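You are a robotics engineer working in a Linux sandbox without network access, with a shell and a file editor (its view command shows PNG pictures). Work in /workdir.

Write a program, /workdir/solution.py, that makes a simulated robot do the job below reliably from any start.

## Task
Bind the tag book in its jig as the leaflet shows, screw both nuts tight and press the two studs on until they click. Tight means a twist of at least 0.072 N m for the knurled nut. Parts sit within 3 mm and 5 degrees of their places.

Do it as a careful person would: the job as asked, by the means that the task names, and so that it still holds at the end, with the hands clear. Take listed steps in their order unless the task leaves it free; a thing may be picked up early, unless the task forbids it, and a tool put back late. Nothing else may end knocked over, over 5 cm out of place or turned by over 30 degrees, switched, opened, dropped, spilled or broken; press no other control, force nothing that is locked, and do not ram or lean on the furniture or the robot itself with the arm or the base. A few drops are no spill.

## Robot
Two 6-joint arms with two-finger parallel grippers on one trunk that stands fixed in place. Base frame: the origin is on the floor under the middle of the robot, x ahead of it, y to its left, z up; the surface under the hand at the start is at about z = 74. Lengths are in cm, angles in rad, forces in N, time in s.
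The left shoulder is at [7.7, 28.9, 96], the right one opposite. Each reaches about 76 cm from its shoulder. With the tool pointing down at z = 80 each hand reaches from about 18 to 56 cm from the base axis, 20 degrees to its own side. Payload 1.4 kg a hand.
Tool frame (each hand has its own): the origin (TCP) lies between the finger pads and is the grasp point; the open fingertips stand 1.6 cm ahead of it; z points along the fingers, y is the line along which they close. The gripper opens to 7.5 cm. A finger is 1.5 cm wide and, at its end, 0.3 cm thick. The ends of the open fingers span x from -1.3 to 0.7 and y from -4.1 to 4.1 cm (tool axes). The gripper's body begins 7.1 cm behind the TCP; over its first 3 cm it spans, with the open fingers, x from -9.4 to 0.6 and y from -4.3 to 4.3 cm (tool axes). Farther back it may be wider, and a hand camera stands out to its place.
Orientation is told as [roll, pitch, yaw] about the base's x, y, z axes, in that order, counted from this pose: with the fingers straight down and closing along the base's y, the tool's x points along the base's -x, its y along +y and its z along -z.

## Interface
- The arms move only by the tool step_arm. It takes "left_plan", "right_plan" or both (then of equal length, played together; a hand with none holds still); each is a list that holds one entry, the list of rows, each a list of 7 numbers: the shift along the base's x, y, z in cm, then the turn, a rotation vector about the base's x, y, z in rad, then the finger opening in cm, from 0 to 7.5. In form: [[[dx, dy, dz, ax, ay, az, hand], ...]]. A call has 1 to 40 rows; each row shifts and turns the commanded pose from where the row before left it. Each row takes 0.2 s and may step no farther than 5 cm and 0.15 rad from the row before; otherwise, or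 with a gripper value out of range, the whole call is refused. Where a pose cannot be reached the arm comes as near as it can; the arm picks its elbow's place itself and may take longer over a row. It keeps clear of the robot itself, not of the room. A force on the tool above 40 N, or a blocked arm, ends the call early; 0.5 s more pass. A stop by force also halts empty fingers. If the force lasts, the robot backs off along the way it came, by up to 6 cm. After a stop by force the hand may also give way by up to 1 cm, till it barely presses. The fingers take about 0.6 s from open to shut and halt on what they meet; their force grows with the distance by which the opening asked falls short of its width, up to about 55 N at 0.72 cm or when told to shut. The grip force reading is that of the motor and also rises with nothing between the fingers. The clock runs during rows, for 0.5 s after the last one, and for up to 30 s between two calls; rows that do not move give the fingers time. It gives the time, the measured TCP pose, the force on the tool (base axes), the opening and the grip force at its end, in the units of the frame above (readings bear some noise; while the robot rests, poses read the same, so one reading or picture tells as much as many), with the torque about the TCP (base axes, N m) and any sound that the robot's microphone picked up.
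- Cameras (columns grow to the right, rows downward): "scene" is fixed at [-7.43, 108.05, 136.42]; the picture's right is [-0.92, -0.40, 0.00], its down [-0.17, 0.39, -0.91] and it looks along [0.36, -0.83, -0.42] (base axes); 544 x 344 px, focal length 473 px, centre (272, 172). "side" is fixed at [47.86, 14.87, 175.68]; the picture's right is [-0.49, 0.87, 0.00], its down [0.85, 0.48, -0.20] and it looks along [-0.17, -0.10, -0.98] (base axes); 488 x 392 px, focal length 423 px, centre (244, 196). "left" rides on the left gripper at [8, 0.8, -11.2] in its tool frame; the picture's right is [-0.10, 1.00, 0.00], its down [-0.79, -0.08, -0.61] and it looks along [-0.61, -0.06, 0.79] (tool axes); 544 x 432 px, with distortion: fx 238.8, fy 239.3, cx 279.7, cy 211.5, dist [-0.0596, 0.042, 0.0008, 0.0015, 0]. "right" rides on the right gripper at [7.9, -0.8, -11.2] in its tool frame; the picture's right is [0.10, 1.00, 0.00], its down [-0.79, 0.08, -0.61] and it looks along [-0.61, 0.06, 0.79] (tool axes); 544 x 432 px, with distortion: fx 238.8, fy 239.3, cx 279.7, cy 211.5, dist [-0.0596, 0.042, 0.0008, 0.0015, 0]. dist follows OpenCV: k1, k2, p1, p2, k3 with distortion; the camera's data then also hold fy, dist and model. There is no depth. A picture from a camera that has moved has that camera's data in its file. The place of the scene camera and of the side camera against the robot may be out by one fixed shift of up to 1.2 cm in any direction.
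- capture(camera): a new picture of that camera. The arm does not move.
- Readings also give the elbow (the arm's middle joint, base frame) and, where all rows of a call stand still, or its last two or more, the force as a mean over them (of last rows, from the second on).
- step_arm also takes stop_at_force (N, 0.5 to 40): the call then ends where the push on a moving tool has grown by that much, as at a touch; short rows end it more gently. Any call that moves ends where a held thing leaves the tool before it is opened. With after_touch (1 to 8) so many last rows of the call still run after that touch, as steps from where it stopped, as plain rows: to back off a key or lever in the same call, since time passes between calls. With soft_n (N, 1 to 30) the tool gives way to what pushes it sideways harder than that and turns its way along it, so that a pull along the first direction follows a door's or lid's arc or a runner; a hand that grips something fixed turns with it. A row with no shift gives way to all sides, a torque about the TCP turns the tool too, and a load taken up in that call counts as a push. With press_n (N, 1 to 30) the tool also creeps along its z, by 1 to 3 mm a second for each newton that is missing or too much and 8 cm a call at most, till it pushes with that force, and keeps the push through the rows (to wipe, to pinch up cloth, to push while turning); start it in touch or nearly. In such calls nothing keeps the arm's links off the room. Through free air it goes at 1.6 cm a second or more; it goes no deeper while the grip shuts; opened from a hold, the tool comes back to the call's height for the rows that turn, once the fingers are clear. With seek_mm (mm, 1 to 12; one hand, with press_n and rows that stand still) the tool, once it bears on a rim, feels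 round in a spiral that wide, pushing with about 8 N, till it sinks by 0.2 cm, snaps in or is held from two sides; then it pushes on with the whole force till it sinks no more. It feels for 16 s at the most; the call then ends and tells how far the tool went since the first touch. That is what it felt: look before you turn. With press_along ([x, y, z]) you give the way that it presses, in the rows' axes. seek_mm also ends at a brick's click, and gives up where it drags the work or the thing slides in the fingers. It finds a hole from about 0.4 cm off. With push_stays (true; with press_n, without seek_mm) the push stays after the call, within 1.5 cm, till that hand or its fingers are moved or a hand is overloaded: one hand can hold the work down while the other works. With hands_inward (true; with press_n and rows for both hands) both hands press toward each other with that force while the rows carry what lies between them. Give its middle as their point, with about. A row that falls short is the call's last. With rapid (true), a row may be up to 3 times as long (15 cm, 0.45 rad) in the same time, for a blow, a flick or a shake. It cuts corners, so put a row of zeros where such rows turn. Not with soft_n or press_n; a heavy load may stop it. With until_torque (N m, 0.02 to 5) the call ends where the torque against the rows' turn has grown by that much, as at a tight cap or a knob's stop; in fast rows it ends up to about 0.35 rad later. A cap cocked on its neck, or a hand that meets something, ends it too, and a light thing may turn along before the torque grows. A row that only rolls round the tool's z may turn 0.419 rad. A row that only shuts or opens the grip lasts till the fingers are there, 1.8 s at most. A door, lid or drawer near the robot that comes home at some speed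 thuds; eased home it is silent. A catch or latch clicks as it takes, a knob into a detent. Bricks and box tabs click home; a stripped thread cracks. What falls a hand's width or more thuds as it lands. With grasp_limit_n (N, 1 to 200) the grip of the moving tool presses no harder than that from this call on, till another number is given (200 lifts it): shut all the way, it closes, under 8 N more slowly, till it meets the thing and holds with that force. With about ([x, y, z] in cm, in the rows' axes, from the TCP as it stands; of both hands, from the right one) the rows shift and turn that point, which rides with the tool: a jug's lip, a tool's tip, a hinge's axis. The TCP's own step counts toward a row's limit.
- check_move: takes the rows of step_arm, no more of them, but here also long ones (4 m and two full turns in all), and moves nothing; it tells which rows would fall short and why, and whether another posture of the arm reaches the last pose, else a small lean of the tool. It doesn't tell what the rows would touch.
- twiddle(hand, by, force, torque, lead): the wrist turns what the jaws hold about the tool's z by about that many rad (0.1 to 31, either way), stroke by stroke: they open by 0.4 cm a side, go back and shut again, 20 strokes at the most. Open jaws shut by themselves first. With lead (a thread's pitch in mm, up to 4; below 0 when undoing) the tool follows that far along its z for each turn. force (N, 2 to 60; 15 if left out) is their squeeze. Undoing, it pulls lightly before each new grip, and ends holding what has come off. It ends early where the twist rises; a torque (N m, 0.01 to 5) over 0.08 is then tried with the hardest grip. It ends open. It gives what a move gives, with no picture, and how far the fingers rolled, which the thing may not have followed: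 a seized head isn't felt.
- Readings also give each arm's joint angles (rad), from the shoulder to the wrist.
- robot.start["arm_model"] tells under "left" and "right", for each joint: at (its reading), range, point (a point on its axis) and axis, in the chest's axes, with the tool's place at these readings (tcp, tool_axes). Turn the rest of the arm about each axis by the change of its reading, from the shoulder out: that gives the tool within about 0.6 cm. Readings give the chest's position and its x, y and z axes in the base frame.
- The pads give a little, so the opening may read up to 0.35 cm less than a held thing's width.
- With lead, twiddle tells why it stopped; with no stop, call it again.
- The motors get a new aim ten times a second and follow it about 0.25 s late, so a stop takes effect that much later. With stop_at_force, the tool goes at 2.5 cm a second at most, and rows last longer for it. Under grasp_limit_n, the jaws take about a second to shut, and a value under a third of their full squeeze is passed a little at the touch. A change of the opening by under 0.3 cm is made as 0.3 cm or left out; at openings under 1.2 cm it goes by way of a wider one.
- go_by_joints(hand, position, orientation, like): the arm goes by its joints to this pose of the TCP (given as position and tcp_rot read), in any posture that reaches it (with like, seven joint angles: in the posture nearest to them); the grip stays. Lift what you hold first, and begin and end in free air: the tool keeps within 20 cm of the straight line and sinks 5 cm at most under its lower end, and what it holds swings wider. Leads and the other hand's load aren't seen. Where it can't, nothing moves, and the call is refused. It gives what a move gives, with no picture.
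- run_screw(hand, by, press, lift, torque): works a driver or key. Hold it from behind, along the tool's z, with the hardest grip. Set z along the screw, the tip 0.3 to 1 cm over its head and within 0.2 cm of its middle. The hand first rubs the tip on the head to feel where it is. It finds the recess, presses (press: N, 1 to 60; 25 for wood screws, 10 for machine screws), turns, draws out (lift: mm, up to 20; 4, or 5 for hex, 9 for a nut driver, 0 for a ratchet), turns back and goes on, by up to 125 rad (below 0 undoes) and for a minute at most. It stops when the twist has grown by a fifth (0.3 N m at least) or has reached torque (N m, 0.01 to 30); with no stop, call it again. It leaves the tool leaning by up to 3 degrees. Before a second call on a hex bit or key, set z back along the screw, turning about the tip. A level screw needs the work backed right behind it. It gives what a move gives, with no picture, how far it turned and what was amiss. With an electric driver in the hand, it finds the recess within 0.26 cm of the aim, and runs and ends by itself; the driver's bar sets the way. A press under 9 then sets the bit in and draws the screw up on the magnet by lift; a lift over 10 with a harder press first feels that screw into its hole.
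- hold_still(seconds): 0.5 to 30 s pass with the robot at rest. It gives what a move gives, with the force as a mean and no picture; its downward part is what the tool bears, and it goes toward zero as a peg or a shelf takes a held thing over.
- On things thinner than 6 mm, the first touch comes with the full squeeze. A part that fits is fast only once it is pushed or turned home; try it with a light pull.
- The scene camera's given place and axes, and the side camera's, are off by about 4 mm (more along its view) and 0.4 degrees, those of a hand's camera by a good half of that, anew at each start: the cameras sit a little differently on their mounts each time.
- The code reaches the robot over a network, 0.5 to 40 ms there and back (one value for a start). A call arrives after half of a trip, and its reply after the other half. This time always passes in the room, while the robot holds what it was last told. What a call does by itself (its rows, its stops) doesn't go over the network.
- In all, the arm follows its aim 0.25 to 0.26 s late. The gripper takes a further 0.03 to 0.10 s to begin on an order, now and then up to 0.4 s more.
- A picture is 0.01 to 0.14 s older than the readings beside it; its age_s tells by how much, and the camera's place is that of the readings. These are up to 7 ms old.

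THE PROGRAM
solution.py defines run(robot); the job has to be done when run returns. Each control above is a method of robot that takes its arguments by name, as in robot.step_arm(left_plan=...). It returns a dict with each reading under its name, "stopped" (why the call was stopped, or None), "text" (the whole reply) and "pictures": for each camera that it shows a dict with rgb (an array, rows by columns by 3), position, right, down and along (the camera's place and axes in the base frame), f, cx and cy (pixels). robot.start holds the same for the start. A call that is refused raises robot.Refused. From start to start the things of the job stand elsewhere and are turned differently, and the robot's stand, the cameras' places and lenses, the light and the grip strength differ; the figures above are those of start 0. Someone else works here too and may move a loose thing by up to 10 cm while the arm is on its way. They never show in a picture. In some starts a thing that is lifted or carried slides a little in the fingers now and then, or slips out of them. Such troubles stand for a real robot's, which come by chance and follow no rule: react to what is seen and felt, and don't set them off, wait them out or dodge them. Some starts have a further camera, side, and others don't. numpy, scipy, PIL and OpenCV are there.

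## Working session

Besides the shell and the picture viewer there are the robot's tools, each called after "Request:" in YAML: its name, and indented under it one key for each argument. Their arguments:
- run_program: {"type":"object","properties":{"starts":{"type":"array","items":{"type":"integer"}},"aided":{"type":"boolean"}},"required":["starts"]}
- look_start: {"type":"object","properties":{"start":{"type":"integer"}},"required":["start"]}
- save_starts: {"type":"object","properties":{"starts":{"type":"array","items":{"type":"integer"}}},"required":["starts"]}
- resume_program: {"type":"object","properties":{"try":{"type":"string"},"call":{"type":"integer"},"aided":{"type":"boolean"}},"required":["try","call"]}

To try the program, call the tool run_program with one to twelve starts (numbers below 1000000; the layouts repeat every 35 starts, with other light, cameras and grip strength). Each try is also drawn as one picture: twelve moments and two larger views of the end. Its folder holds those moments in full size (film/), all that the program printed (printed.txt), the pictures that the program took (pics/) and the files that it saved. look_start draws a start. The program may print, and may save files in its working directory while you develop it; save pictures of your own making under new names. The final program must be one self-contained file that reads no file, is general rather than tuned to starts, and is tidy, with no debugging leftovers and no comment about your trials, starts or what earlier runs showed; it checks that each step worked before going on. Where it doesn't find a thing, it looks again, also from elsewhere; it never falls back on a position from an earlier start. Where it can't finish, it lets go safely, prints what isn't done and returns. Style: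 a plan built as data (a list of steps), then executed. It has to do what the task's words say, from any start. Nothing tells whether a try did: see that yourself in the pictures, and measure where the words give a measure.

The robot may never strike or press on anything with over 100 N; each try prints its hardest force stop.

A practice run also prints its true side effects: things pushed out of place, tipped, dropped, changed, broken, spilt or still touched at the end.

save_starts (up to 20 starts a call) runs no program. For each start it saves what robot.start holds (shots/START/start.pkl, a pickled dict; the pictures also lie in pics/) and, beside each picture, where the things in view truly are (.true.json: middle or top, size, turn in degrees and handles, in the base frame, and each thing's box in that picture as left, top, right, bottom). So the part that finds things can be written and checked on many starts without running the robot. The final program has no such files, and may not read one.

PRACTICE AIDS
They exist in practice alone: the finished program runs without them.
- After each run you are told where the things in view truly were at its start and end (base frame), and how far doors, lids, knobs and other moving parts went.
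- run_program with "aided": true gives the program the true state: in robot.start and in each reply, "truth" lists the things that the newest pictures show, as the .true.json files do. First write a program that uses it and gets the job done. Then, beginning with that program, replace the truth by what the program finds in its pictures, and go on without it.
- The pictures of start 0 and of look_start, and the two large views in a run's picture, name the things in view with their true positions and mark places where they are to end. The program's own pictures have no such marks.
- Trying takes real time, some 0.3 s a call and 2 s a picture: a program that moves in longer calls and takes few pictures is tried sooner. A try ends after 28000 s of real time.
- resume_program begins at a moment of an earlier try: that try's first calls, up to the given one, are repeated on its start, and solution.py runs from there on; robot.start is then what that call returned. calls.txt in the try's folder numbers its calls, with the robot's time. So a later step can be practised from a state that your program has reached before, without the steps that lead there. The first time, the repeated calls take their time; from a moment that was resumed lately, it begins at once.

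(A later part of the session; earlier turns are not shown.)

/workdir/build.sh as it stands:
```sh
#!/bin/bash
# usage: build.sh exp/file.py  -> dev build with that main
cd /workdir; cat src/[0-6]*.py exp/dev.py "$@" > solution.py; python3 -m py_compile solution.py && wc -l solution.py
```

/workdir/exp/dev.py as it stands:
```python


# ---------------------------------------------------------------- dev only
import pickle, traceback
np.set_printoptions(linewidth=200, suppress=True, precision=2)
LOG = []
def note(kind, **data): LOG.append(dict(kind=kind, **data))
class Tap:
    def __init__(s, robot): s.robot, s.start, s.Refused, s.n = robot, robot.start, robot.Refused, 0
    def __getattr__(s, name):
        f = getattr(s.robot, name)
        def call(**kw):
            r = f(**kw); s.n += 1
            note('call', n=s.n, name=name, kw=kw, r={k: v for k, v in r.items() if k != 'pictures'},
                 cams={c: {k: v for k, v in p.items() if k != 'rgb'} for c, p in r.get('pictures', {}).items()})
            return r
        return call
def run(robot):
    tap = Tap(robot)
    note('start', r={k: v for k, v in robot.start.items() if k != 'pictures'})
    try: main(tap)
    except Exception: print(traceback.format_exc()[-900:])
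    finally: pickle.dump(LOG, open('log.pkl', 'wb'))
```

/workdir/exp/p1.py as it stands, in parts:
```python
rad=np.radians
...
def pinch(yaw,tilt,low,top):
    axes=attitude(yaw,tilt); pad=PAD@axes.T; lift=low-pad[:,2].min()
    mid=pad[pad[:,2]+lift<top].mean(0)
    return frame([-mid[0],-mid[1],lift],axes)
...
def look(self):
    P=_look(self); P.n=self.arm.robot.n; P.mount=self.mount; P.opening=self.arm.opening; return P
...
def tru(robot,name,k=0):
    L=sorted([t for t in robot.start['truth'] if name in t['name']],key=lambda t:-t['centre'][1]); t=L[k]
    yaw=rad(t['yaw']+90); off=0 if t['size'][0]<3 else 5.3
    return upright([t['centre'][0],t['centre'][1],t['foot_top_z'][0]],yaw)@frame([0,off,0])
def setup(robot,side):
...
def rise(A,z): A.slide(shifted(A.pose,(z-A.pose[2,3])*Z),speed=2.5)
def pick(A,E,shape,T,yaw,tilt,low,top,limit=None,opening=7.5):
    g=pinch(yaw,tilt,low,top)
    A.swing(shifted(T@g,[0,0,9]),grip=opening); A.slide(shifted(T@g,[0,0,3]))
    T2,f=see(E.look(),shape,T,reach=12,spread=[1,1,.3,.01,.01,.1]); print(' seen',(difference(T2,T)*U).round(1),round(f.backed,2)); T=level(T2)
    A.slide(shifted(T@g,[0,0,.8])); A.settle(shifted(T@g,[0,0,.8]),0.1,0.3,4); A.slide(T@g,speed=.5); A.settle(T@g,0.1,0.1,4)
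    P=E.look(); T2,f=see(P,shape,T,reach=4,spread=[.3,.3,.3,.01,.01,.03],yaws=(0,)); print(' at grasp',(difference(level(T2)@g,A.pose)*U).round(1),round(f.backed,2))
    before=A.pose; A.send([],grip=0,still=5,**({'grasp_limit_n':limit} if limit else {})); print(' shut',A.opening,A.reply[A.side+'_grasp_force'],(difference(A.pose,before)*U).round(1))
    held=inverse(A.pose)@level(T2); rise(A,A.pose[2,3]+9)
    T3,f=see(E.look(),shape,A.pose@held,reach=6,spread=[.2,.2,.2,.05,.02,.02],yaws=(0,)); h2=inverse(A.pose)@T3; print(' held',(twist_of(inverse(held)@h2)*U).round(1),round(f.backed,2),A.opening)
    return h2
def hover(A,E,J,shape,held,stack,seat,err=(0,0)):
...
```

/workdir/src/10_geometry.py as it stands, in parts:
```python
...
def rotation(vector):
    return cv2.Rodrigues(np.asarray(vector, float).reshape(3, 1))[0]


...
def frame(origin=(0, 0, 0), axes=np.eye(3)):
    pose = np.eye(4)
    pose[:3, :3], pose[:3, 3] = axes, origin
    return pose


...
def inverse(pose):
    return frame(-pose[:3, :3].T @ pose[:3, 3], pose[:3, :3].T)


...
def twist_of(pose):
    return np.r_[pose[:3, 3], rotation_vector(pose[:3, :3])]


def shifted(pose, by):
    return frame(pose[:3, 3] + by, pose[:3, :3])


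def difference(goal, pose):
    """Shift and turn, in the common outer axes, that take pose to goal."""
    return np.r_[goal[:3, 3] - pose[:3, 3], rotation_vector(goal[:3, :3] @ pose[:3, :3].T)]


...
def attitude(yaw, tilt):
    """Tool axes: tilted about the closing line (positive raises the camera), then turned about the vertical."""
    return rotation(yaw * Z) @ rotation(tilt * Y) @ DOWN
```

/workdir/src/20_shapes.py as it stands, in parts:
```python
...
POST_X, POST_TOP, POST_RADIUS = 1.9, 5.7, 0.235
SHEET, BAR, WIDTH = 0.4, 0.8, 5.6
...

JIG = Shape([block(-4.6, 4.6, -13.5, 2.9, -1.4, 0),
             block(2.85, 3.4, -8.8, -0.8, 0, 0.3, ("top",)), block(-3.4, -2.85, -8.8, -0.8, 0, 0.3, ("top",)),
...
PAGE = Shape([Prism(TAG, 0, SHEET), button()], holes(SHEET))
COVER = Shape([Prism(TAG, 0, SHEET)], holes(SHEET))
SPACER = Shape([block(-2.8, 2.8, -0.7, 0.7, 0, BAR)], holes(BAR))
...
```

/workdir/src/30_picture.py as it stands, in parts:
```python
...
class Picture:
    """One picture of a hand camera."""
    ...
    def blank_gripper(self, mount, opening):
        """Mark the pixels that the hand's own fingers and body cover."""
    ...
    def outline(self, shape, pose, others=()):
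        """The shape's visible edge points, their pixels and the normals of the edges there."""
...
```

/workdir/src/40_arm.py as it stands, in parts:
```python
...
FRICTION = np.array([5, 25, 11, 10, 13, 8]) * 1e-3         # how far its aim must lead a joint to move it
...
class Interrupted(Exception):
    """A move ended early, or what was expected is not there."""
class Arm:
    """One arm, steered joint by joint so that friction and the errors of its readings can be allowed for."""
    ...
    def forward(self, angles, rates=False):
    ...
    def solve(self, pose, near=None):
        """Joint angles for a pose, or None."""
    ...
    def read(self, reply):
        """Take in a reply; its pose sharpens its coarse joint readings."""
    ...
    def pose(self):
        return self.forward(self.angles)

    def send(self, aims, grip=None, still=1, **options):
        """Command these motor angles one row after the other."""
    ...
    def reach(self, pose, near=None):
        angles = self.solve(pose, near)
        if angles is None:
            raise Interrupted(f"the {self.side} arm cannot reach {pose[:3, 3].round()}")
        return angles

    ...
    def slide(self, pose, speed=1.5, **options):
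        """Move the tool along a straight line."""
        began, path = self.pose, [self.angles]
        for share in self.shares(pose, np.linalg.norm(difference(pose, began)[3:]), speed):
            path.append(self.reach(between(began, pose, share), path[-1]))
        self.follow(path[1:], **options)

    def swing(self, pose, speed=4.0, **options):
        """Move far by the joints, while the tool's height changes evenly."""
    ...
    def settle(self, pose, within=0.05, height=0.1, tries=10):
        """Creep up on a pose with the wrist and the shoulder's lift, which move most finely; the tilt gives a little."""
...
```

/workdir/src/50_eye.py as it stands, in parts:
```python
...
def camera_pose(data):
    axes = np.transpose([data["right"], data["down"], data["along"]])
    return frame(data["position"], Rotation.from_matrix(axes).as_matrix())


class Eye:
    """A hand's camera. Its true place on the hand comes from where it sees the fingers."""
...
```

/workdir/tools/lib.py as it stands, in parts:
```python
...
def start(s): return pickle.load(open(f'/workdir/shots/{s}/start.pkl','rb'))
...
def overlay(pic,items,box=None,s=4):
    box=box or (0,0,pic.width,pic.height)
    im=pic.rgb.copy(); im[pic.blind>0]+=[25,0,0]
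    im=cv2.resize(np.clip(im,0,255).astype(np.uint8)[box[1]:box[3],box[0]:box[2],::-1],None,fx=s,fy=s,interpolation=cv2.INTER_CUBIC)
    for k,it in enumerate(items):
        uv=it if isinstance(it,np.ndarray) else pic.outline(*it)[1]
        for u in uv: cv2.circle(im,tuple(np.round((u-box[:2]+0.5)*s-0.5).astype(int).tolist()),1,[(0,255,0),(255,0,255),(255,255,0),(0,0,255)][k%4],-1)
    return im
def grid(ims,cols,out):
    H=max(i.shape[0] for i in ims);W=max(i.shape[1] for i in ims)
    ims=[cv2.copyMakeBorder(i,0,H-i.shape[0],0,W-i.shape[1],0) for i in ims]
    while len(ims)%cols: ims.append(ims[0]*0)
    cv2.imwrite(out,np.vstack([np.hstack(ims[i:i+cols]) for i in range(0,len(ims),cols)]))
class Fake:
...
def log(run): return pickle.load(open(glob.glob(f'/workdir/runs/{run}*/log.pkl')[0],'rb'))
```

Request:
run_program:
  starts: [0]
  aided: true

```text
start 0: the program ran to its end; ended at 88 s after 67 calls; force stops 0; side effects: book bar0 is still touched; picture: runs/011_start0/film.png
truly, at the start (base frame, cm): spacer bar middle [46.1, 40.1, 75.0], turned -91.0 degrees; pink page middle [46.8, 28.9, 76.0], turned -87.0 degrees; spacer bar middle [34.5, -25.5, 75.0], turned -105.0 degrees; cream page middle [37.2, -14.6, 76.0], turned -104.0 degrees; spacer bar middle [36.9, 39.6, 75.0], turned -85.0 degrees; gold page middle [37.6, 28.4, 76.0], turned -87.0 degrees; spacer bar middle [43.4, -27.7, 75.0], turned -99.0 degrees; teal front cover middle [46.1, -16.8, 75.9], turned -104.0 degrees; knurled nut middle [52.9, 26.3, 75.3], turned -87.0 degrees; knurled nut middle [52.6, -15.4, 75.3], turned -104.0 degrees; red rose stud middle [53.2, 32.9, 75.6], turned -87.0 degrees; blue jewel stud middle [51.6, -21.8, 75.3], turned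 -104.0 degrees; back cover middle [47.0, 6.0, 78.2], turned -90.0 degrees; binding jig middle [47.0, 6.0, 74.8], turned -90.0 degrees; cover tray middle [42.2, -20.0, 74.7], turned -104.0 degrees; page tray middle [43.5, 32.7, 74.7], turned -87.0 degrees
truly, at the end (base frame, cm): spacer bar middle [47.0, 11.4, 78.2], turned -90.0 degrees; pink page middle [46.8, 28.9, 76.0], turned -87.0 degrees; spacer bar middle [34.5, -25.5, 75.0], turned -105.0 degrees; cream page middle [37.2, -14.6, 76.0], turned -104.0 degrees; spacer bar middle [36.9, 39.6, 75.0], turned -85.0 degrees; gold page middle [37.6, 28.4, 76.0], turned -87.0 degrees; spacer bar middle [43.4, -27.7, 75.0], turned -99.0 degrees; teal front cover middle [46.1, -16.8, 75.9], turned -104.0 degrees; knurled nut middle [52.9, 26.3, 75.3], turned -87.0 degrees; knurled nut middle [52.6, -15.4, 75.3], turned -104.0 degrees; red rose stud middle [53.2, 32.9, 75.6], turned -87.0 degrees; blue jewel stud middle [51.6, -21.8, 75.3], turned -104.0 degrees; back cover middle [47.0, 6.0, 78.2], turned -90.0 degrees; binding jig middle [47.0, 6.0, 74.8], turned -90.0 degrees; page tray middle [43.5, 32.7, 74.7], turned -87.0 degrees; tag book leaflet middle [69.4, 4.4, 87.3], turned -91.0 degrees
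left cal 0.68 [ -0.     1.13  -4.55 -15.47 -33.78  22.82] [47.45 10.38 75.35] [np.float64(0.83), np.float64(0.8), np.float64(0.9)]
 seen [ 4.9 -6.8 -1.6 -1.2  0.9 -7.8] 1.0
 at grasp [ 1.2 -0.2  0.9  2.7 -3.8 -6.2] 1.0
 shut 5.51 54.7 [ 0.2 -0.2  0.3 -1.  -1.3  0.2]
 held [-1.  -0.   0.3 14.2  3.4  0.5] 0.83 5.51
  hover [1.9 2.  1.6 8.9 2.  9. ] 0.90 0.85 J [-1.  -0.1 -0.4 -1.  -5.2 -2.5]
  hover [ 0.3  0.2  0.6 -6.2 11.9  0.3] 0.85 0.86 J [-0.3 -0.3  0.  -1.   1.1  1.2]
down [ 0.1  0.4  1.2 -0.4  3.3  4.6]  [8.5, -3.5, -0.7]
down [-1.   0.2 -4.1  4.2 11.3  0.4]  [-2.7, 2.0, 2.1]
down [ 0.3 -0.  -4.5  3.2  4.4 -0.1]  [6.6, -1.9, -1.6]
 j3 +1 [-3.6  1.4 -4.4  8.7 14.  -1.1] [-1.5  1.  -4.7 10.  37.2 -3.7] [6.6, -1.9, -1.4]
 j3 -1 [ 1.5 -0.5 -4.1  1.8 -5.7 -1.4] [  0.3  -0.2  -4.2   3.3 -13.6  -0.5] [5.3, -1.6, -0.8]
 j4 +1 [ 0.2  3.  -4.8 21.2 -4.8 -0.7] [-0.3  2.3 -5.1 19.1 -1.4 -1.4] [7.2, -2.8, -0.7]
 j4 -1 [-1.5 -0.6 -4.5  2.2  3.5 -3.8] [-1.  -0.8 -4.9  5.5 15.6 -6.8] [4.5, -0.5, -2.7]
 j5 +1 [-2.8 -0.3 -4.4  5.4 12.3 21.8] [-1.4 -0.6 -4.7  3.9 37.3 21.7] [5.8, -3.0, -1.8]
 j5 -1 [ -0.7  -0.   -4.3   6.5  -5.9 -31.7] [ -0.8  -0.1  -4.7   7.6   0.7 -32.2] [4.3, -2.2, -1.3]
down [-0.6 -0.6 -8.4  5.1  3.3 -0.2]  [-1.1, 1.0, 4.1]
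down [-0.2 -0.7 -8.6 -3.3  4.7  1.8]  [3.2, -1.4, 7.3]
wig 1.0 [-0.2 -0.3 -8.8 -6.8  7.9  3.7]  [-4.8, 1.5, 5.0]
wig 1.5 [-0.3 -0.2 -8.9 -7.8  9.5  5.9]  [-6.3, 0.9, 3.7]
wig 2.0 [ -1.6   0.9 -15.5  -3.4  13.4   6.1]  [0.3, -1.0, 1.3]
down [ -0.3  -0.1 -19.9   5.5   2.7  -1.2]  [0.5, 1.2, 2.6]
 j3 +1 [ -1.8   1.  -20.5  10.    8.   -2.6] [ -0.7   0.8 -20.4  10.8  18.9  -4.1] [0.8, -0.6, 2.7]
 j3 -1 [  1.   -0.2 -21.3   5.2  -4.6  -4. ] [  0.7   0.1 -21.1   7.2  -6.1  -3.9] [0.5, -0.1, 3.3]
 j4 +1 [ -0.5   2.3 -23.1  17.2   1.5  -4.5] [ -0.5   1.1 -23.1  13.4  10.6  -7.3] [-1.7, 0.5, 2.3]
 j4 -1 [ -1.2   0.2 -23.    6.4   5.2  -6.2] [ -0.6   0.3 -23.    8.6  15.5  -8.8] [-0.1, 0.4, 2.2]
 j5 +1 [ -1.5   0.1 -23.2   6.1   9.9  11.4] [ -1.    0.4 -23.    8.4  17.8  11. ] [0.9, 0.5, 1.7]
 j5 -1 [  0.4   0.4 -23.3   7.4  -5.9 -30.9] [  0.4   0.5 -23.2   9.3  -3.6 -30.8] [1.6, 0.0, 2.7]
down [  0.2   0.5 -31.8   3.8   2.4   5. ]  [1.1, -1.5, 2.2]
```

```bash
cd /workdir/tools; cat >> lib.py <<'E'
def pictures(run,L=None):
    """call number -> Picture"""
    L=L or log(run); d=glob.glob(f'/workdir/runs/{run}*/')[0]; out={}
    caps=[e for e in L if e['kind']=='call' and e['name']=='capture']
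    fs=sorted(f for f in glob.glob(d+'pics/*.png') if not f.split('/')[-1].startswith('000'))
    fs.sort(key=lambda f:int(f.split('/')[-1].split('_')[0]))
    assert len(fs)==len(caps),(len(fs),len(caps))
    return {e['n']:(f,e['cams'][e['kw']['camera']]) for e,f in zip(caps,fs)}
def load(pic,mount=None,opening=None):
    P=Picture(dict(pic[1],rgb=cv2.imread(pic[0])[:,:,::-1].copy()))
    if mount is not None: P.blank_gripper(mount,opening)
    return P
def showfit(pics,e,s=4,half=90):
    P=load(pics[e['n']],e['mount'],e['opening']); it=(globals()[e['shape']],e['pose'],[(globals()[a],b) for a,b in e['others']])
    uv=P.outline(*it)[1]; c=((uv.min(0)+uv.max(0))/2).astype(int) if len(uv) else np.array([272,216]); c=np.clip(c,half,[P.width-half,P.height-half])
    im=overlay(P,[it],(c[0]-half,c[1]-half,c[0]+half,c[1]+half),s)[::-1,::-1].copy()
    cv2.putText(im,'%d %s %.2f'%(e['n'],e['shape'],e['backed']),(3,16),0,0.55,(0,0,255),2); return im
E
cat > sf.py <<'E'
from lib import *
# sf.py run shape|- scale half cols idx...
L=log(sys.argv[1]); pics=pictures(sys.argv[1],L); F=[e for e in L if e['kind']=='fit' and sys.argv[2] in ('-',e['shape'])]
print(len(F)); grid([showfit(pics,F[int(i)],float(sys.argv[3]),int(sys.argv[4])) for i in sys.argv[6:]],int(sys.argv[5]),'../v/a.png')
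E
python3 sf.py 011 JIG 2.5 120 2 4 5 6 9
```

```text
17
```

View /workdir/v/a.png

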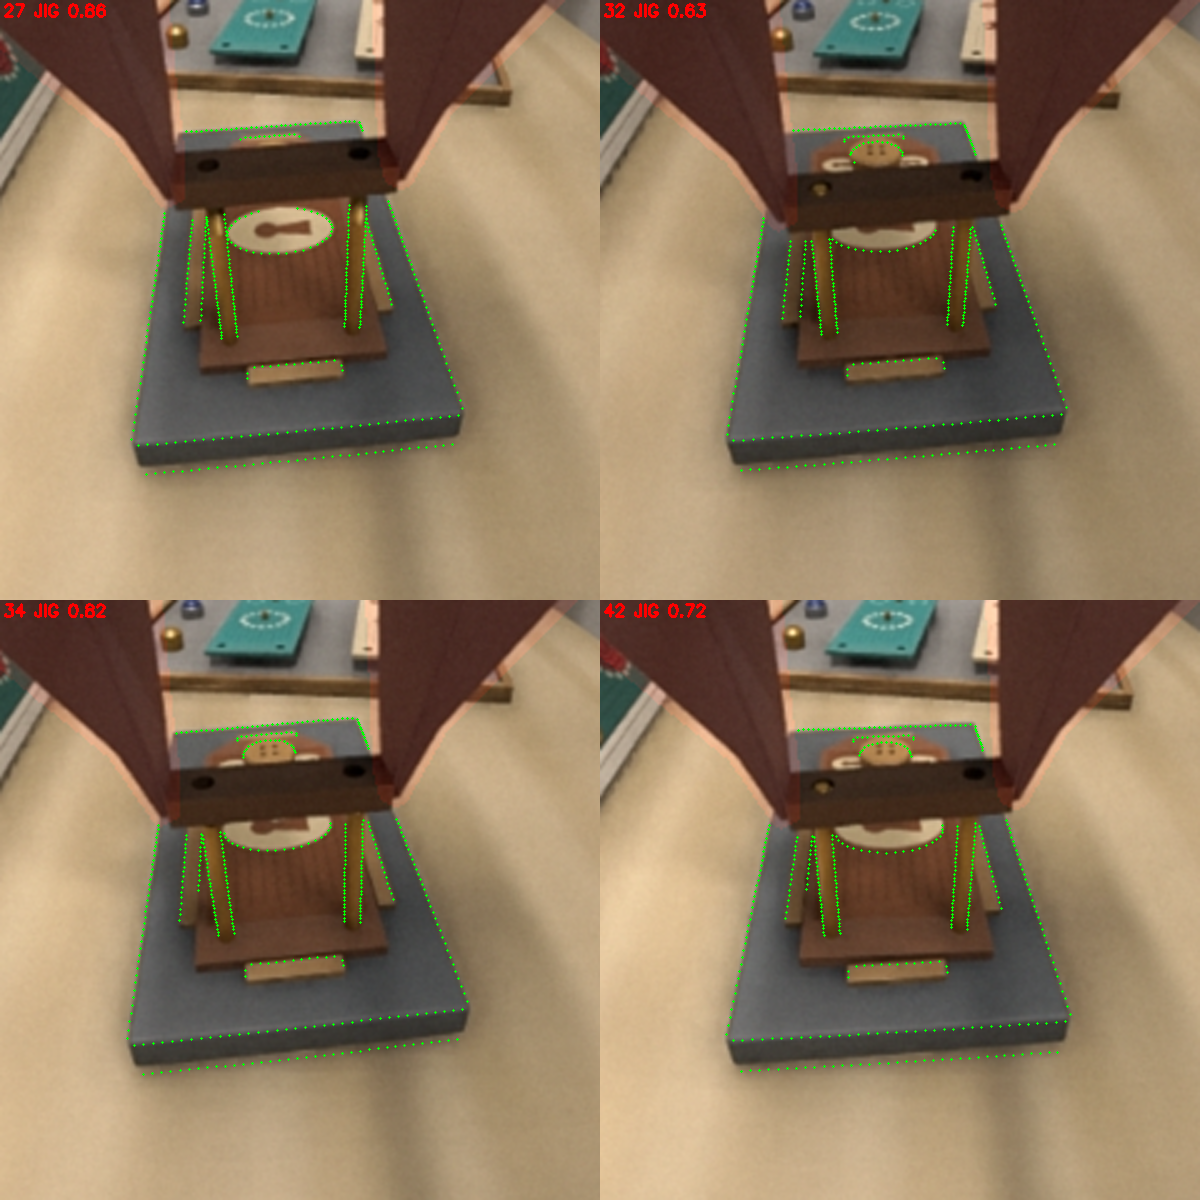

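```bash
cd /workdir; sed -i 's/JIG = Shape(\[block(-4.6, 4.6, -13.5, 2.9, -1.4, 0)/JIG = Shape([block(-4.6, 4.6, -13.5, 2.9, -1.0, 0)/' src/20_shapes.py
cat >> exp/p1.py <<'E'
def wiggle(A,amp):
    a=A.aim.copy(); a[3:]=(A.joints+A.lead[:,0])[3:]
    A.send([a+amp*FRICTION*[0,0,0,np.cos(t),np.sin(t),np.sin(1.5*t)] for t in np.arange(1,17)*np.pi/4]+[a],still=1)
def thread(A,E,J,shape,held,stack,seat):
    J,held=hover(A,E,J,shape,held,stack,seat)
    at=lambda z:J@frame([0,0,z])@inverse(held)
    now=lambda:(twist_of(inverse(J)@A.pose@held)*U-[0,0,POST_TOP*10,0,0,0]).round(1)
    for z,ok in ((-.6,-.3),(-1.5,-1.15)):
        if POST_TOP+z<seat: break
        A.slide(at(POST_TOP+z),speed=.25,free=False); print('  down',now())
        for amp in (1.5,2,2.5,3,3):
            if now()[2]<ok*10: break
            wiggle(A,amp); print('  wig',amp,now())
        else: raise Interrupted('stuck')
    A.slide(at(seat+.4),speed=.6,free=False); print('  low',now(),(seat+.4-POST_TOP)*10,A.reply['left_ft_force'])
    if now()[2]>(seat+.9-POST_TOP)*10: raise Interrupted('stuck low')
    E.look(); A.send([],grip=7.5,still=4); rise(A,J[2,3]+10); E.look(); return J
def put(A,E,held,T):
    G=T@inverse(held); A.swing(shifted(G,[0,0,8])); A.slide(shifted(G,[0,0,1])); A.slide(shifted(G,[0,0,-.1]),speed=.4,free=False)
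    print('  put',(difference(A.pose,G)*U).round(1)); A.send([],grip=7.5,still=4); rise(A,86)
def park(A): A.swing(frame([32,35 if A.side=='left' else -35,92],attitude(0,0)))
def state(**kw):
    note('state',n=kw['A'].robot.n,**{k:({a:b for a,b in v.__dict__.items() if a not in('robot','arm')} if isinstance(v,(Arm,Eye)) else v) for k,v in kw.items()})
E
cat > exp/x5.py <<'E'
def main(robot):
    A=Arm(robot,'left'); park(A); B,F,JB=setup(robot,'right'); park(B)
    class S: pass
    old=Arm.__init__; Arm.__init__=lambda s,r,side: s.__dict__.update(A.__dict__)
    ei=Eye.__init__
    def e2(s,arm):
        s.arm=arm; s.mount=s.drawn=inverse(Arm_start.pose)@camera_pose(robot.start['pictures']['left'])
    Arm_start=Arm.__new__(Arm); old(Arm_start,robot,'left'); Eye.__init__=e2
    A,E,J=setup(robot,'left'); stack=[]; seat=SHEET
    for name,k,shape,h,relay in (('spacer',0,SPACER,BAR,0),('pink',0,PAGE,SHEET,0),('spacer',1,SPACER,BAR,0),('cream',0,PAGE,SHEET,1),('spacer',2,SPACER,BAR,1),('gold',0,PAGE,SHEET,0),('spacer',3,SPACER,BAR,1),('teal',0,COVER,SHEET,1)):
        print(name,robot.n); T=tru(robot,name,k); low=.2 if h==BAR else -.2
        if relay:
            park(A); off=frame([0,0 if h==BAR else -5,0]); spot=frame([-12,0 if h==SHEET else -4,-1.4])
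            held=pick(B,F,shape,T,rad(90),rad(-20),low,h,off=off); put(B,F,held,JB@spot@frame([0,0,max(0,-low)])); park(B); T=J@spot; low=max(low,0)
        held=pick(A,E,shape,T,rad(-90),rad(-20),low,h)
        J=thread(A,E,J,shape,held,stack,seat)
        stack.append((shape,frame([0,0,seat]))); seat+=h
        state(A=A,E=E,B=B,F=F,J=J,JB=JB)
E
python3 - <<'E'
s=open('exp/p1.py').read()
s=s.replace("limit=None,opening=7.5):\n    g=pinch(yaw,tilt,low,top)","limit=None,opening=7.5,off=np.eye(4)):\n    g=off@pinch(yaw,tilt,low,top)")
s=s.replace("A.slide(T@g,speed=.5); A.settle(T@g,0.1,0.1,4)","A.slide(shifted(T@g,[0,0,-.2*(low==0)]),speed=.5,free=low!=0)\n    if low!=0: A.settle(T@g,0.1,0.1,4)")
open('exp/p1.py','w').write(s)
E
./build.sh exp/p1.py exp/x5.py
```

```text
691 solution.py
```

Request:
run_program:
  starts: [0]
  aided: true

```text
start 0: the program ran to its end; ended at 128 s after 71 calls; force stops 0; side effects: book pink is still touched; picture: runs/012_start0/film.png
truly, at the start (base frame, cm): spacer bar middle [46.1, 40.1, 75.0], turned -91.0 degrees; pink page middle [46.8, 28.9, 76.0], turned -87.0 degrees; spacer bar middle [34.5, -25.5, 75.0], turned -105.0 degrees; cream page middle [37.2, -14.6, 76.0], turned -104.0 degrees; spacer bar middle [36.9, 39.6, 75.0], turned -85.0 degrees; gold page middle [37.6, 28.4, 76.0], turned -87.0 degrees; spacer bar middle [43.4, -27.7, 75.0], turned -99.0 degrees; teal front cover middle [46.1, -16.8, 75.9], turned -104.0 degrees; knurled nut middle [52.9, 26.3, 75.3], turned -87.0 degrees; knurled nut middle [52.6, -15.4, 75.3], turned -104.0 degrees; red rose stud middle [53.2, 32.9, 75.6], turned -87.0 degrees; blue jewel stud middle [51.6, -21.8, 75.3], turned -104.0 degrees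; back cover middle [47.0, 6.0, 78.2], turned -90.0 degrees; binding jig middle [47.0, 6.0, 74.8], turned -90.0 degrees; cover tray middle [42.2, -20.0, 74.7], turned -104.0 degrees; page tray middle [43.5, 32.7, 74.7], turned -87.0 degrees
truly, at the end (base frame, cm): spacer bar middle [47.1, 11.3, 76.2], turned -90.0 degrees; pink page middle [47.1, 6.0, 81.0], turned -90.0 degrees; spacer bar middle [34.5, -25.5, 75.0], turned -105.0 degrees; cream page middle [37.2, -14.6, 76.0], turned -104.0 degrees; spacer bar middle [36.9, 39.6, 75.0], turned -85.0 degrees; gold page middle [37.6, 28.4, 76.0], turned -87.0 degrees; spacer bar middle [43.4, -27.7, 75.0], turned -99.0 degrees; teal front cover middle [46.1, -16.8, 75.9], turned -104.0 degrees; knurled nut middle [52.9, 26.3, 75.3], turned -87.0 degrees; knurled nut middle [52.6, -15.4, 75.3], turned -104.0 degrees; red rose stud middle [53.2, 32.9, 75.6], turned -87.0 degrees; blue jewel stud middle [51.6, -21.8, 75.3], turned -104.0 degrees; back cover middle [47.0, 6.0, 78.2], turned -90.0 degrees; binding jig middle [47.0, 6.0, 74.8], turned -90.0 degrees; page tray middle [43.5, 32.7, 74.7], turned -87.0 degrees; tag book leaflet middle [69.4, 4.4, 87.3], turned -91.0 degrees
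right cal 0.68 [ -0.     5.41   2.74  -5.56 -20.92  28.28] [46.99 12.12 75.41] [np.float64(0.95), np.float64(0.94), np.float64(0.89)]
left cal 0.64 [ -0.     1.33  -3.97 -17.15 -34.14  24.58] [47.44 10.39 75.38] [np.float64(0.94), np.float64(0.97), np.float64(0.95)]
spacer 14
 seen [ 5.1 -7.  -2.1 -0.5  0.2 -6.8] 1.0
 at grasp [-0.1 -0.   0.5  3.2  2.5 -0.8] 0.97
 shut 5.51 55.2 [-0.2 -0.2 -0.2 -1.2  1.6  0.1]
 held [-0.2 -0.2 -0.2 12.2  2.3  1. ] 0.85 5.51
  hover [ 1.5  0.3  2.3  4.1 -2.1  6.2] 0.90 0.91 J [-0.8 -0.4 -0.6 -1.9 -4.1 -4.5]
  hover [-0.2 -0.2  0.3  0.1  2.5 -3.3] 0.88 0.90 J [ 0.6  0.1  0.4 -1.  -2.5  2. ]
  down [-0.2 -0.6 -5.7  2.7  1.9  1.1]
  down [ -0.1  -0.9 -14.5   1.5   1.4   0.9]
  low [ -0.5  -0.7 -48.5   1.5   1.2   1. ] -49.0 [0.2, -0.9, 2.4]
pink 45
 seen [ 4.7 -6.7 -2.6  4.9 -0.9 -8.3] 0.87
 at grasp [ 0.9  0.   1.  -0.9  2.3 -2.3] 0.85
 shut 5.51 54.7 [ 0.1  0.1  0.1  0.1 -0.8  0.3]
 held [-0.8 -0.7  0.2  4.8  5.9  8.7] 0.8 5.51
  hover [-0.2  0.9  1.   9.1 -2.5  0.8] 0.81 0.87 J [-0.6 -0.4 -0.5 -8.  -0.7  0.1]
  hover [ 0.1  0.4  0.3  7.7 -0.7  0.3] 0.84 0.86 J [-0.  -0.2 -0.1 -1.8 -1.4  0.1]
  down [ 0.5  0.1 -4.4  0.  -6.7 -0.3]
  down [ 1.  -0.2 -9.4 -8.8 -8.7  1.2]
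  wig 1.5 [  1.   -0.2  -9.6 -12.1  -7.3   3.5]
  wig 2 [  0.9  -1.2  -9.4 -17.2  -5.7   4.8]
  wig 2.5 [  0.7  -1.8  -9.4 -24.8  -2.7   5.4]
  wig 3 [ -0.   -2.7  -9.7 -34.3   1.5   2.2]
  wig 3 [  0.   -3.5  -9.6 -39.1   2.6   0.3]
Traceback (most recent call last):
  File "solution.py", line 594, in run
    try: main(tap)
         ~~~~^^^^^
  File "solution.py", line 689, in main
    J=thread(A,E,J,shape,held,stack,seat)
  File "solution.py", line 664, in thread
    else: raise Interrupted('stuck')
          ^^^^^^^^^^^^^^^^^^^^^^^^^^
<run_path>.Interrupted: stuck
```

```bash
cd /workdir; grep -v "^ seen" runs/012*/printed.txt | cut -c1-110 | head -110
```

```text
right cal 0.68 [ -0.     5.41   2.74  -5.56 -20.92  28.28] [46.99 12.12 75.41] [np.float64(0.95), np.float64(0
left cal 0.64 [ -0.     1.33  -3.97 -17.15 -34.14  24.58] [47.44 10.39 75.38] [np.float64(0.94), np.float64(0.
spacer 14
 at grasp [-0.1 -0.   0.5  3.2  2.5 -0.8] 0.97
 shut 5.51 55.2 [-0.2 -0.2 -0.2 -1.2  1.6  0.1]
 held [-0.2 -0.2 -0.2 12.2  2.3  1. ] 0.85 5.51
  hover [ 1.5  0.3  2.3  4.1 -2.1  6.2] 0.90 0.91 J [-0.8 -0.4 -0.6 -1.9 -4.1 -4.5]
  hover [-0.2 -0.2  0.3  0.1  2.5 -3.3] 0.88 0.90 J [ 0.6  0.1  0.4 -1.  -2.5  2. ]
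  down [-0.2 -0.6 -5.7  2.7  1.9  1.1]
  down [ -0.1  -0.9 -14.5   1.5   1.4   0.9]
  low [ -0.5  -0.7 -48.5   1.5   1.2   1. ] -49.0 [0.2, -0.9, 2.4]
pink 45
 at grasp [ 0.9  0.   1.  -0.9  2.3 -2.3] 0.85
 shut 5.51 54.7 [ 0.1  0.1  0.1  0.1 -0.8  0.3]
 held [-0.8 -0.7  0.2  4.8  5.9  8.7] 0.8 5.51
  hover [-0.2  0.9  1.   9.1 -2.5  0.8] 0.81 0.87 J [-0.6 -0.4 -0.5 -8.  -0.7  0.1]
  hover [ 0.1  0.4  0.3  7.7 -0.7  0.3] 0.84 0.86 J [-0.  -0.2 -0.1 -1.8 -1.4  0.1]
  down [ 0.5  0.1 -4.4  0.  -6.7 -0.3]
  down [ 1.  -0.2 -9.4 -8.8 -8.7  1.2]
  wig 1.5 [  1.   -0.2  -9.6 -12.1  -7.3   3.5]
  wig 2 [  0.9  -1.2  -9.4 -17.2  -5.7   4.8]
  wig 2.5 [  0.7  -1.8  -9.4 -24.8  -2.7   5.4]
  wig 3 [ -0.   -2.7  -9.7 -34.3   1.5   2.2]
  wig 3 [  0.   -3.5  -9.6 -39.1   2.6   0.3]
Traceback (most recent call last):
  File "solution.py", line 594, in run
    try: main(tap)
         ~~~~^^^^^
  File "solution.py", line 689, in main
    J=thread(A,E,J,shape,held,stack,seat)
  File "solution.py", line 664, in thread
    else: raise Interrupted('stuck')
          ^^^^^^^^^^^^^^^^^^^^^^^^^^
<run_path>.Interrupted: stuck
```

```bash
cd /workdir/tools; cat > a4.py <<'E'
from lib import *
KP=np.array([80,80,80,10,10,10.])
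for run,rng in (('010',range(28,36)),('011',range(42,50)),('012',range(63,72))):
  L=log(run); A=Arm(Fake(L[0]['r']),'left'); cmd=A.forward(A.joints)
  for e in L[1:]:
    if e['kind']!='call' or 'left_plan' not in e['kw']: continue
    for row in e['kw']['left_plan'][0]: cmd=frame(cmd[:3,3]+row[:3],rotation(row[3:6])@cmd[:3,:3])
    A.read(e['r']); qc=A.solve(cmd,A.joints); J=A.forward(A.joints,True)[1]*np.array([.01,.01,.01,1,1,1])[:,None]
    if e['n'] in rng:
        w=np.r_[e['r'].get('left_mean force',e['r']['left_ft_force']),e['r']['left_ft_torque']]
        print(run,e['n'],((qc-A.joints)*1e3).round(0),'pred',np.linalg.solve(J.T,-KP*(qc-A.joints)).round(2),'read',w)
print((J[2]*1).round(3))
E
python3 a4.py
```

```text
010 28 [  5. -27.   9.  -6.  12.   6.] pred [13.35 -3.58 -1.31  0.94  3.29 -0.58] read [ 8.3  -3.   -1.4  -0.04  0.02 -0.05]
010 29 [  3.  20.  15. -14. -14. -11.] pred [ 2.19 -0.44  4.69  0.39  0.63 -0.  ] read [-2.    1.6   2.5   0.07  0.04  0.07]
010 30 [  3. -22.   8.  -9. -15.  -8.] pred [11.08 -3.63 -0.84  1.14  2.7  -0.32] read [ 8.   -2.3  -0.5   0.06  0.06  0.01]
010 31 [  3.  25.   7.  -8. -13.  -9.] pred [-3.18  1.51  4.03 -0.16 -0.72  0.19] read [-0.5  -0.1   3.3   0.15  0.05  0.05]
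010 32 [  2.  23.  13. -13. -13.  -9.] pred [0.48 0.06 4.72 0.24 0.22 0.04] read [0.9  0.6  3.4  0.09 0.02 0.01]
010 33 [ -7.  24.  12. -13. -13.  -7.] pred [-0.65 -1.21  4.78  0.45 -0.01  0.05] read [ 0.2  -1.1   3.2   0.08  0.05  0.03]
010 35 [  -0.   88.   48. -106.    8.   -7.] pred [ 2.18  0.02 19.98  0.82  1.68 -0.45] read [ 0.1   0.7  20.    0.01  0.08 -0.07]
011 43 [  2. -22.   5.   6.  -1.  -8.] pred [ 8.66 -2.97 -1.92  0.74  2.02 -0.21] read [ 2.4  -1.29 -2.05 -0.01 -0.06  0.05]
011 45 [  2. -21.   5.   5.  -1.  15.] pred [ 8.68 -2.49 -1.86  0.69  2.01 -0.44] read [ 2.5  -0.5  -2.9  -0.04 -0.03 -0.06]
011 46 [ -9.  24.  11. -14. -16.   9.] pred [-1.39 -0.83  4.66  0.4  -0.2  -0.09] read [-1.1   1.    4.1   0.1  -0.04 -0.05]
011 47 [ -5.  31.  17. -26.  -7.  -9.] pred [ 0.28 -1.01  6.75  0.48  0.37 -0.02] read [ 3.2  -1.4   7.3   0.06 -0.08  0.  ]
011 48 [-2. 30. 19.  2.  4.  2.] pred [ 0.78 -0.61  5.9   0.2   0.24 -0.07] read [-4.8   1.5   5.    0.    0.   -0.03]
011 49 [-2. 29. 19.  2.  5. -2.] pred [ 1.15 -0.7   5.86  0.21  0.34 -0.05] read [-6.3   0.9   3.7   0.01  0.03  0.01]
012 63 [ -7.  18.  12. -16. -14.   7.] pred [ 1.11 -1.46  4.27  0.57  0.44 -0.15] read [-1.69  0.24  2.26  0.1  -0.01 -0.05]
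012 65 [ -7.  21.  12. -13. -17.  -9.] pred [-0.41 -1.44  4.49  0.53  0.06  0.07] read [-0.3  -1.    2.    0.08  0.05  0.05]
012 66 [ -5.  30.  12. -17.  -9.   7.] pred [-2.53  0.31  5.74  0.15 -0.4  -0.04] read [-3.9   2.    3.9   0.12  0.06 -0.07]
012 67 [-3. 30. 11. -8.  0. -4.] pred [-3.07  0.49  5.34 -0.05 -0.58  0.1 ] read [-4.4   1.6   5.    0.05  0.04 -0.01]
012 68 [-4. 30. 12. -9.  2. -4.] pred [-2.57  0.26  5.41 -0.   -0.44  0.09] read [-2.2   1.3   5.3   0.04  0.11 -0.04]
012 69 [-1. 30. 11. -9.  5. -1.] pred [-2.48  0.72  5.37 -0.1  -0.42  0.05] read [-1.4   0.5   4.4   0.    0.15 -0.06]
012 70 [ 0. 29. 10. -9.  8.  3.] pred [-2.77  1.28  5.17 -0.22 -0.5   0.03] read [-0.2   0.6   5.3   0.03  0.17 -0.02]
012 71 [ 1. 28. 11. -9.  2. -0.] pred [-1.94  0.98  5.19 -0.09 -0.32  0.04] read [-5.8   2.2   4.   -0.01 -0.02 -0.04]
[-0.    -0.432 -0.253 -0.02  -0.016 -0.001]
```

```bash
cd /workdir; cat > exp/x6.py <<'E'
KP=np.array([100,100,100,7,7,7.])
def main(robot):
    A,E,J=setup(robot,'left'); stack=[]; seat=SHEET; rng=np.random.default_rng(3)
    held=pick(A,E,PAGE,tru(robot,'pink',0),rad(-90),rad(-20),-.2,SHEET)
    import builtins; pr=builtins.print
    for trial in range(18):
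        globals()['print']=lambda *a,**k:None
        J,held=hover(A,E,J,PAGE,held,stack,seat); globals()['print']=pr
        at=lambda z,x=0,y=0:J@frame([x,y,POST_TOP+z])@inverse(held)
        now=lambda:(twist_of(inverse(J)@A.pose@held)*U-[0,0,POST_TOP*10,0,0,0]).round(1)
        t=rng.uniform(0,6.3); o=.09*np.array([np.cos(t),np.sin(t)])
        A.slide(at(-.5,*o),speed=.25,free=False); top=now()
        A.slide(at(-1.35,*o),speed=.25,free=False); first=now(); mode=trial%3; k=0
        nominal=A.reach(at(-.9),A.angles)-A.offsets
        while now()[2]>-11.2 and k<12 and top[2]<-2.5:
            if mode==0:
                r=0 if k<2 else .06 if k<8 else .11; t=k*2.4; d=r*np.array([np.cos(t),np.sin(t)])
                A.slide(at(-.6,*d),free=False); A.settle(at(-.6,*d),.04,.2,3); A.slide(at(-1.35,*d),speed=.25,free=False)
            else:
                Fz,Fl=(1.5,1.0) if mode==1 else (2.5,1.8)
                R=A.forward(A.angles,True)[1][:3]/100; t=np.pi/4+k*1.18
                base=A.joints+A.lead[:,0]+R.T@[0,0,-Fz]/KP; base[1]+=A.lead[1,1]
                cen=A.reach(at(now()[2]/10),A.angles)-A.angles
                base[3:]+=np.linalg.lstsq(np.vstack([R[:2,3:]*100,A.forward(A.angles,True)[1][5:,3:]*5]),np.r_[difference(at(0),A.pose)[:2],5*difference(at(0),A.pose)[5]],rcond=None)[0]
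                push=R.T@[Fl*np.cos(t),Fl*np.sin(t),0]/KP; push[:3]=0; push+=FRICTION*np.tanh(push/.01)
                A.send([base+s*push for s in (.5,1,1,0,-.5,-1,-1,0)],still=1)
            k+=1
        print(trial,'mode',mode,'top',top[:3],'first',first[:3],'k',k,now())
        A.slide(at(-.5),speed=.3,free=False); A.slide(at(1),speed=.5,free=False)
E
./build.sh exp/p1.py exp/x6.py
```

```text
702 solution.py
```

Request:
run_program:
  starts: [0]
  aided: true

```text
start 0: the program ran to its end; ended at 706 s after 435 calls; force stops 0; side effects: book pink is still touched; picture: runs/013_start0/film.png
truly, at the start (base frame, cm): spacer bar middle [46.1, 40.1, 75.0], turned -91.0 degrees; pink page middle [46.8, 28.9, 76.0], turned -87.0 degrees; spacer bar middle [34.5, -25.5, 75.0], turned -105.0 degrees; cream page middle [37.2, -14.6, 76.0], turned -104.0 degrees; spacer bar middle [36.9, 39.6, 75.0], turned -85.0 degrees; gold page middle [37.6, 28.4, 76.0], turned -87.0 degrees; spacer bar middle [43.4, -27.7, 75.0], turned -99.0 degrees; teal front cover middle [46.1, -16.8, 75.9], turned -104.0 degrees; knurled nut middle [52.9, 26.3, 75.3], turned -87.0 degrees; knurled nut middle [52.6, -15.4, 75.3], turned -104.0 degrees; red rose stud middle [53.2, 32.9, 75.6], turned -87.0 degrees; blue jewel stud middle [51.6, -21.8, 75.3], turned -104.0 degrees; back cover middle [47.0, 6.0, 78.2], turned -90.0 degrees; binding jig middle [47.0, 6.0, 74.8], turned -90.0 degrees; cover tray middle [42.2, -20.0, 74.7], turned -104.0 degrees; page tray middle [43.5, 32.7, 74.7], turned -87.0 degrees
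truly, at the end (base frame, cm): spacer bar middle [46.1, 40.1, 75.0], turned -91.0 degrees; pink page middle [47.1, 6.1, 82.5], turned -90.0 degrees; spacer bar middle [34.5, -25.5, 75.0], turned -105.0 degrees; cream page middle [37.2, -14.6, 76.0], turned -104.0 degrees; spacer bar middle [36.9, 39.6, 75.0], turned -85.0 degrees; gold page middle [37.6, 28.4, 76.0], turned -87.0 degrees; spacer bar middle [43.4, -27.7, 75.0], turned -99.0 degrees; teal front cover middle [46.1, -16.8, 75.9], turned -104.0 degrees; knurled nut middle [52.9, 26.3, 75.3], turned -87.0 degrees; knurled nut middle [52.6, -15.4, 75.3], turned -104.0 degrees; red rose stud middle [53.2, 32.9, 75.6], turned -87.0 degrees; blue jewel stud middle [51.6, -21.8, 75.3], turned -104.0 degrees; back cover middle [47.0, 6.0, 78.2], turned -90.0 degrees; binding jig middle [47.0, 6.0, 74.8], turned -90.0 degrees; tag book leaflet middle [69.4, 4.4, 87.3], turned -91.0 degrees; page tray middle [43.5, 32.7, 74.7], turned -87.0 degrees
left cal 0.59 [  0.     0.67  -3.47 -17.35 -33.8   26.03] [47.43 10.37 75.39] [np.float64(0.95), np.float64(0.97), np.float64(0.96)]
 seen [ 4.5 -6.6 -2.3  4.8  0.8 -7. ] 0.86
 at grasp [ 0.3  0.4  0.8 -1.6  5.8 -1.8] 0.85
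 shut 5.51 55.3 [ 0.1  0.   0.   0.  -0.1 -0. ]
 held [-0.3 -0.5 -0.1  7.   1.8  3.1] 0.73 5.51
0 mode 0 top [ 0.5  0.7 -4. ] first [ 0.9  0.8 -9.8] k 12 [ 0.8  0.4 -9.6 -5.  -5.6  0.6]
1 mode 1 top [ 0.1  0.8 -3.7] first [  0.3   1.  -10. ] k 1 [ -1.6  -0.6 -11.9 -12.4   5.1   2. ]
2 mode 2 top [-1.9 -0.  -7. ] first [ -0.5  -0.6 -13.5] k 0 [ -0.5  -0.6 -13.5   0.2   3.3   1.5]
3 mode 0 top [-2.7  0.4 -0.4] first [-2.1  0.2 -1.1] k 0 [-2.1  0.2 -1.1  2.5  1.2  2.8]
4 mode 1 top [ 1.4 -0.6 -0.6] first [  0.3  -1.  -12. ] k 0 [  0.3  -1.  -12.   -2.3   1.2  -1.8]
5 mode 2 top [-1.7 -1.1 -4.2] first [-1.7 -0.4 -9.8] k 5 [ -2.    1.6 -13.5  29.6   2.5  -1.1]
6 mode 0 top [-1.3 -0.8 -5. ] first [ -1.   -0.1 -11. ] k 1 [ -0.1  -0.1 -13.5   0.5  -2.   -1.4]
7 mode 1 top [ 0.5  0.2 -5.2] first [ -0.7   0.3 -15.9] k 0 [ -0.7   0.3 -15.9   3.5  12.2  -2.8]
8 mode 2 top [ 0.7 -1.6 -1. ] first [ 0.7 -1.7 -1.5] k 0 [ 0.7 -1.7 -1.5 -2.2 -2.7  2.3]
9 mode 0 top [ 0.3 -0.7 -4.4] first [ 0.8 -0.8 -9.8] k 12 [ 2.9 -1.5 -2.  -7.9 -4.3  1.7]
10 mode 1 top [-0.8  0.9 -0.3] first [-1.8  0.4 -9.4] k 0 [-1.8  0.4 -9.4 -2.7 -5.3 -1.5]
11 mode 2 top [-0.9 -1.1 -0.1] first [-0.8 -0.8 -9.8] k 0 [-0.8 -0.8 -9.8 -0.2 -1.3 -2.1]
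12 mode 0 top [-1.2  0.2 -5.5] first [ -1.    0.2 -10. ] k 1 [ -0.2  -0.3 -15.1   2.3   6.4  -2.9]
13 mode 1 top [-0.7  0.6 -7.2] first [-1.1  0.3 -9.9] k 2 [ -1.4   0.5 -14.    3.4   5.    1.3]
14 mode 2 top [ 1.4 -1.3 -2.4] first [ 1.  -1.8 -9.4] k 0 [ 1.  -1.8 -9.4 -0.4 -4.1 -0.9]
15 mode 0 top [ 0.1 -0.6 -5.7] first [  0.2  -0.9 -14.1] k 0 [  0.2  -0.9 -14.1  -1.8   4.9  -1.5]
16 mode 1 top [-1.3  0.3 -0.1] first [ -1.4  -0.1 -14.1] k 0 [ -1.4  -0.1 -14.1   0.    1.8  -3.6]
17 mode 2 top [-0.7 -0.5 -7.4] first [ -0.5  -0.9 -10. ] k 3 [  2.7   0.5 -15.6  10.9  -6.4  -5.8]
```

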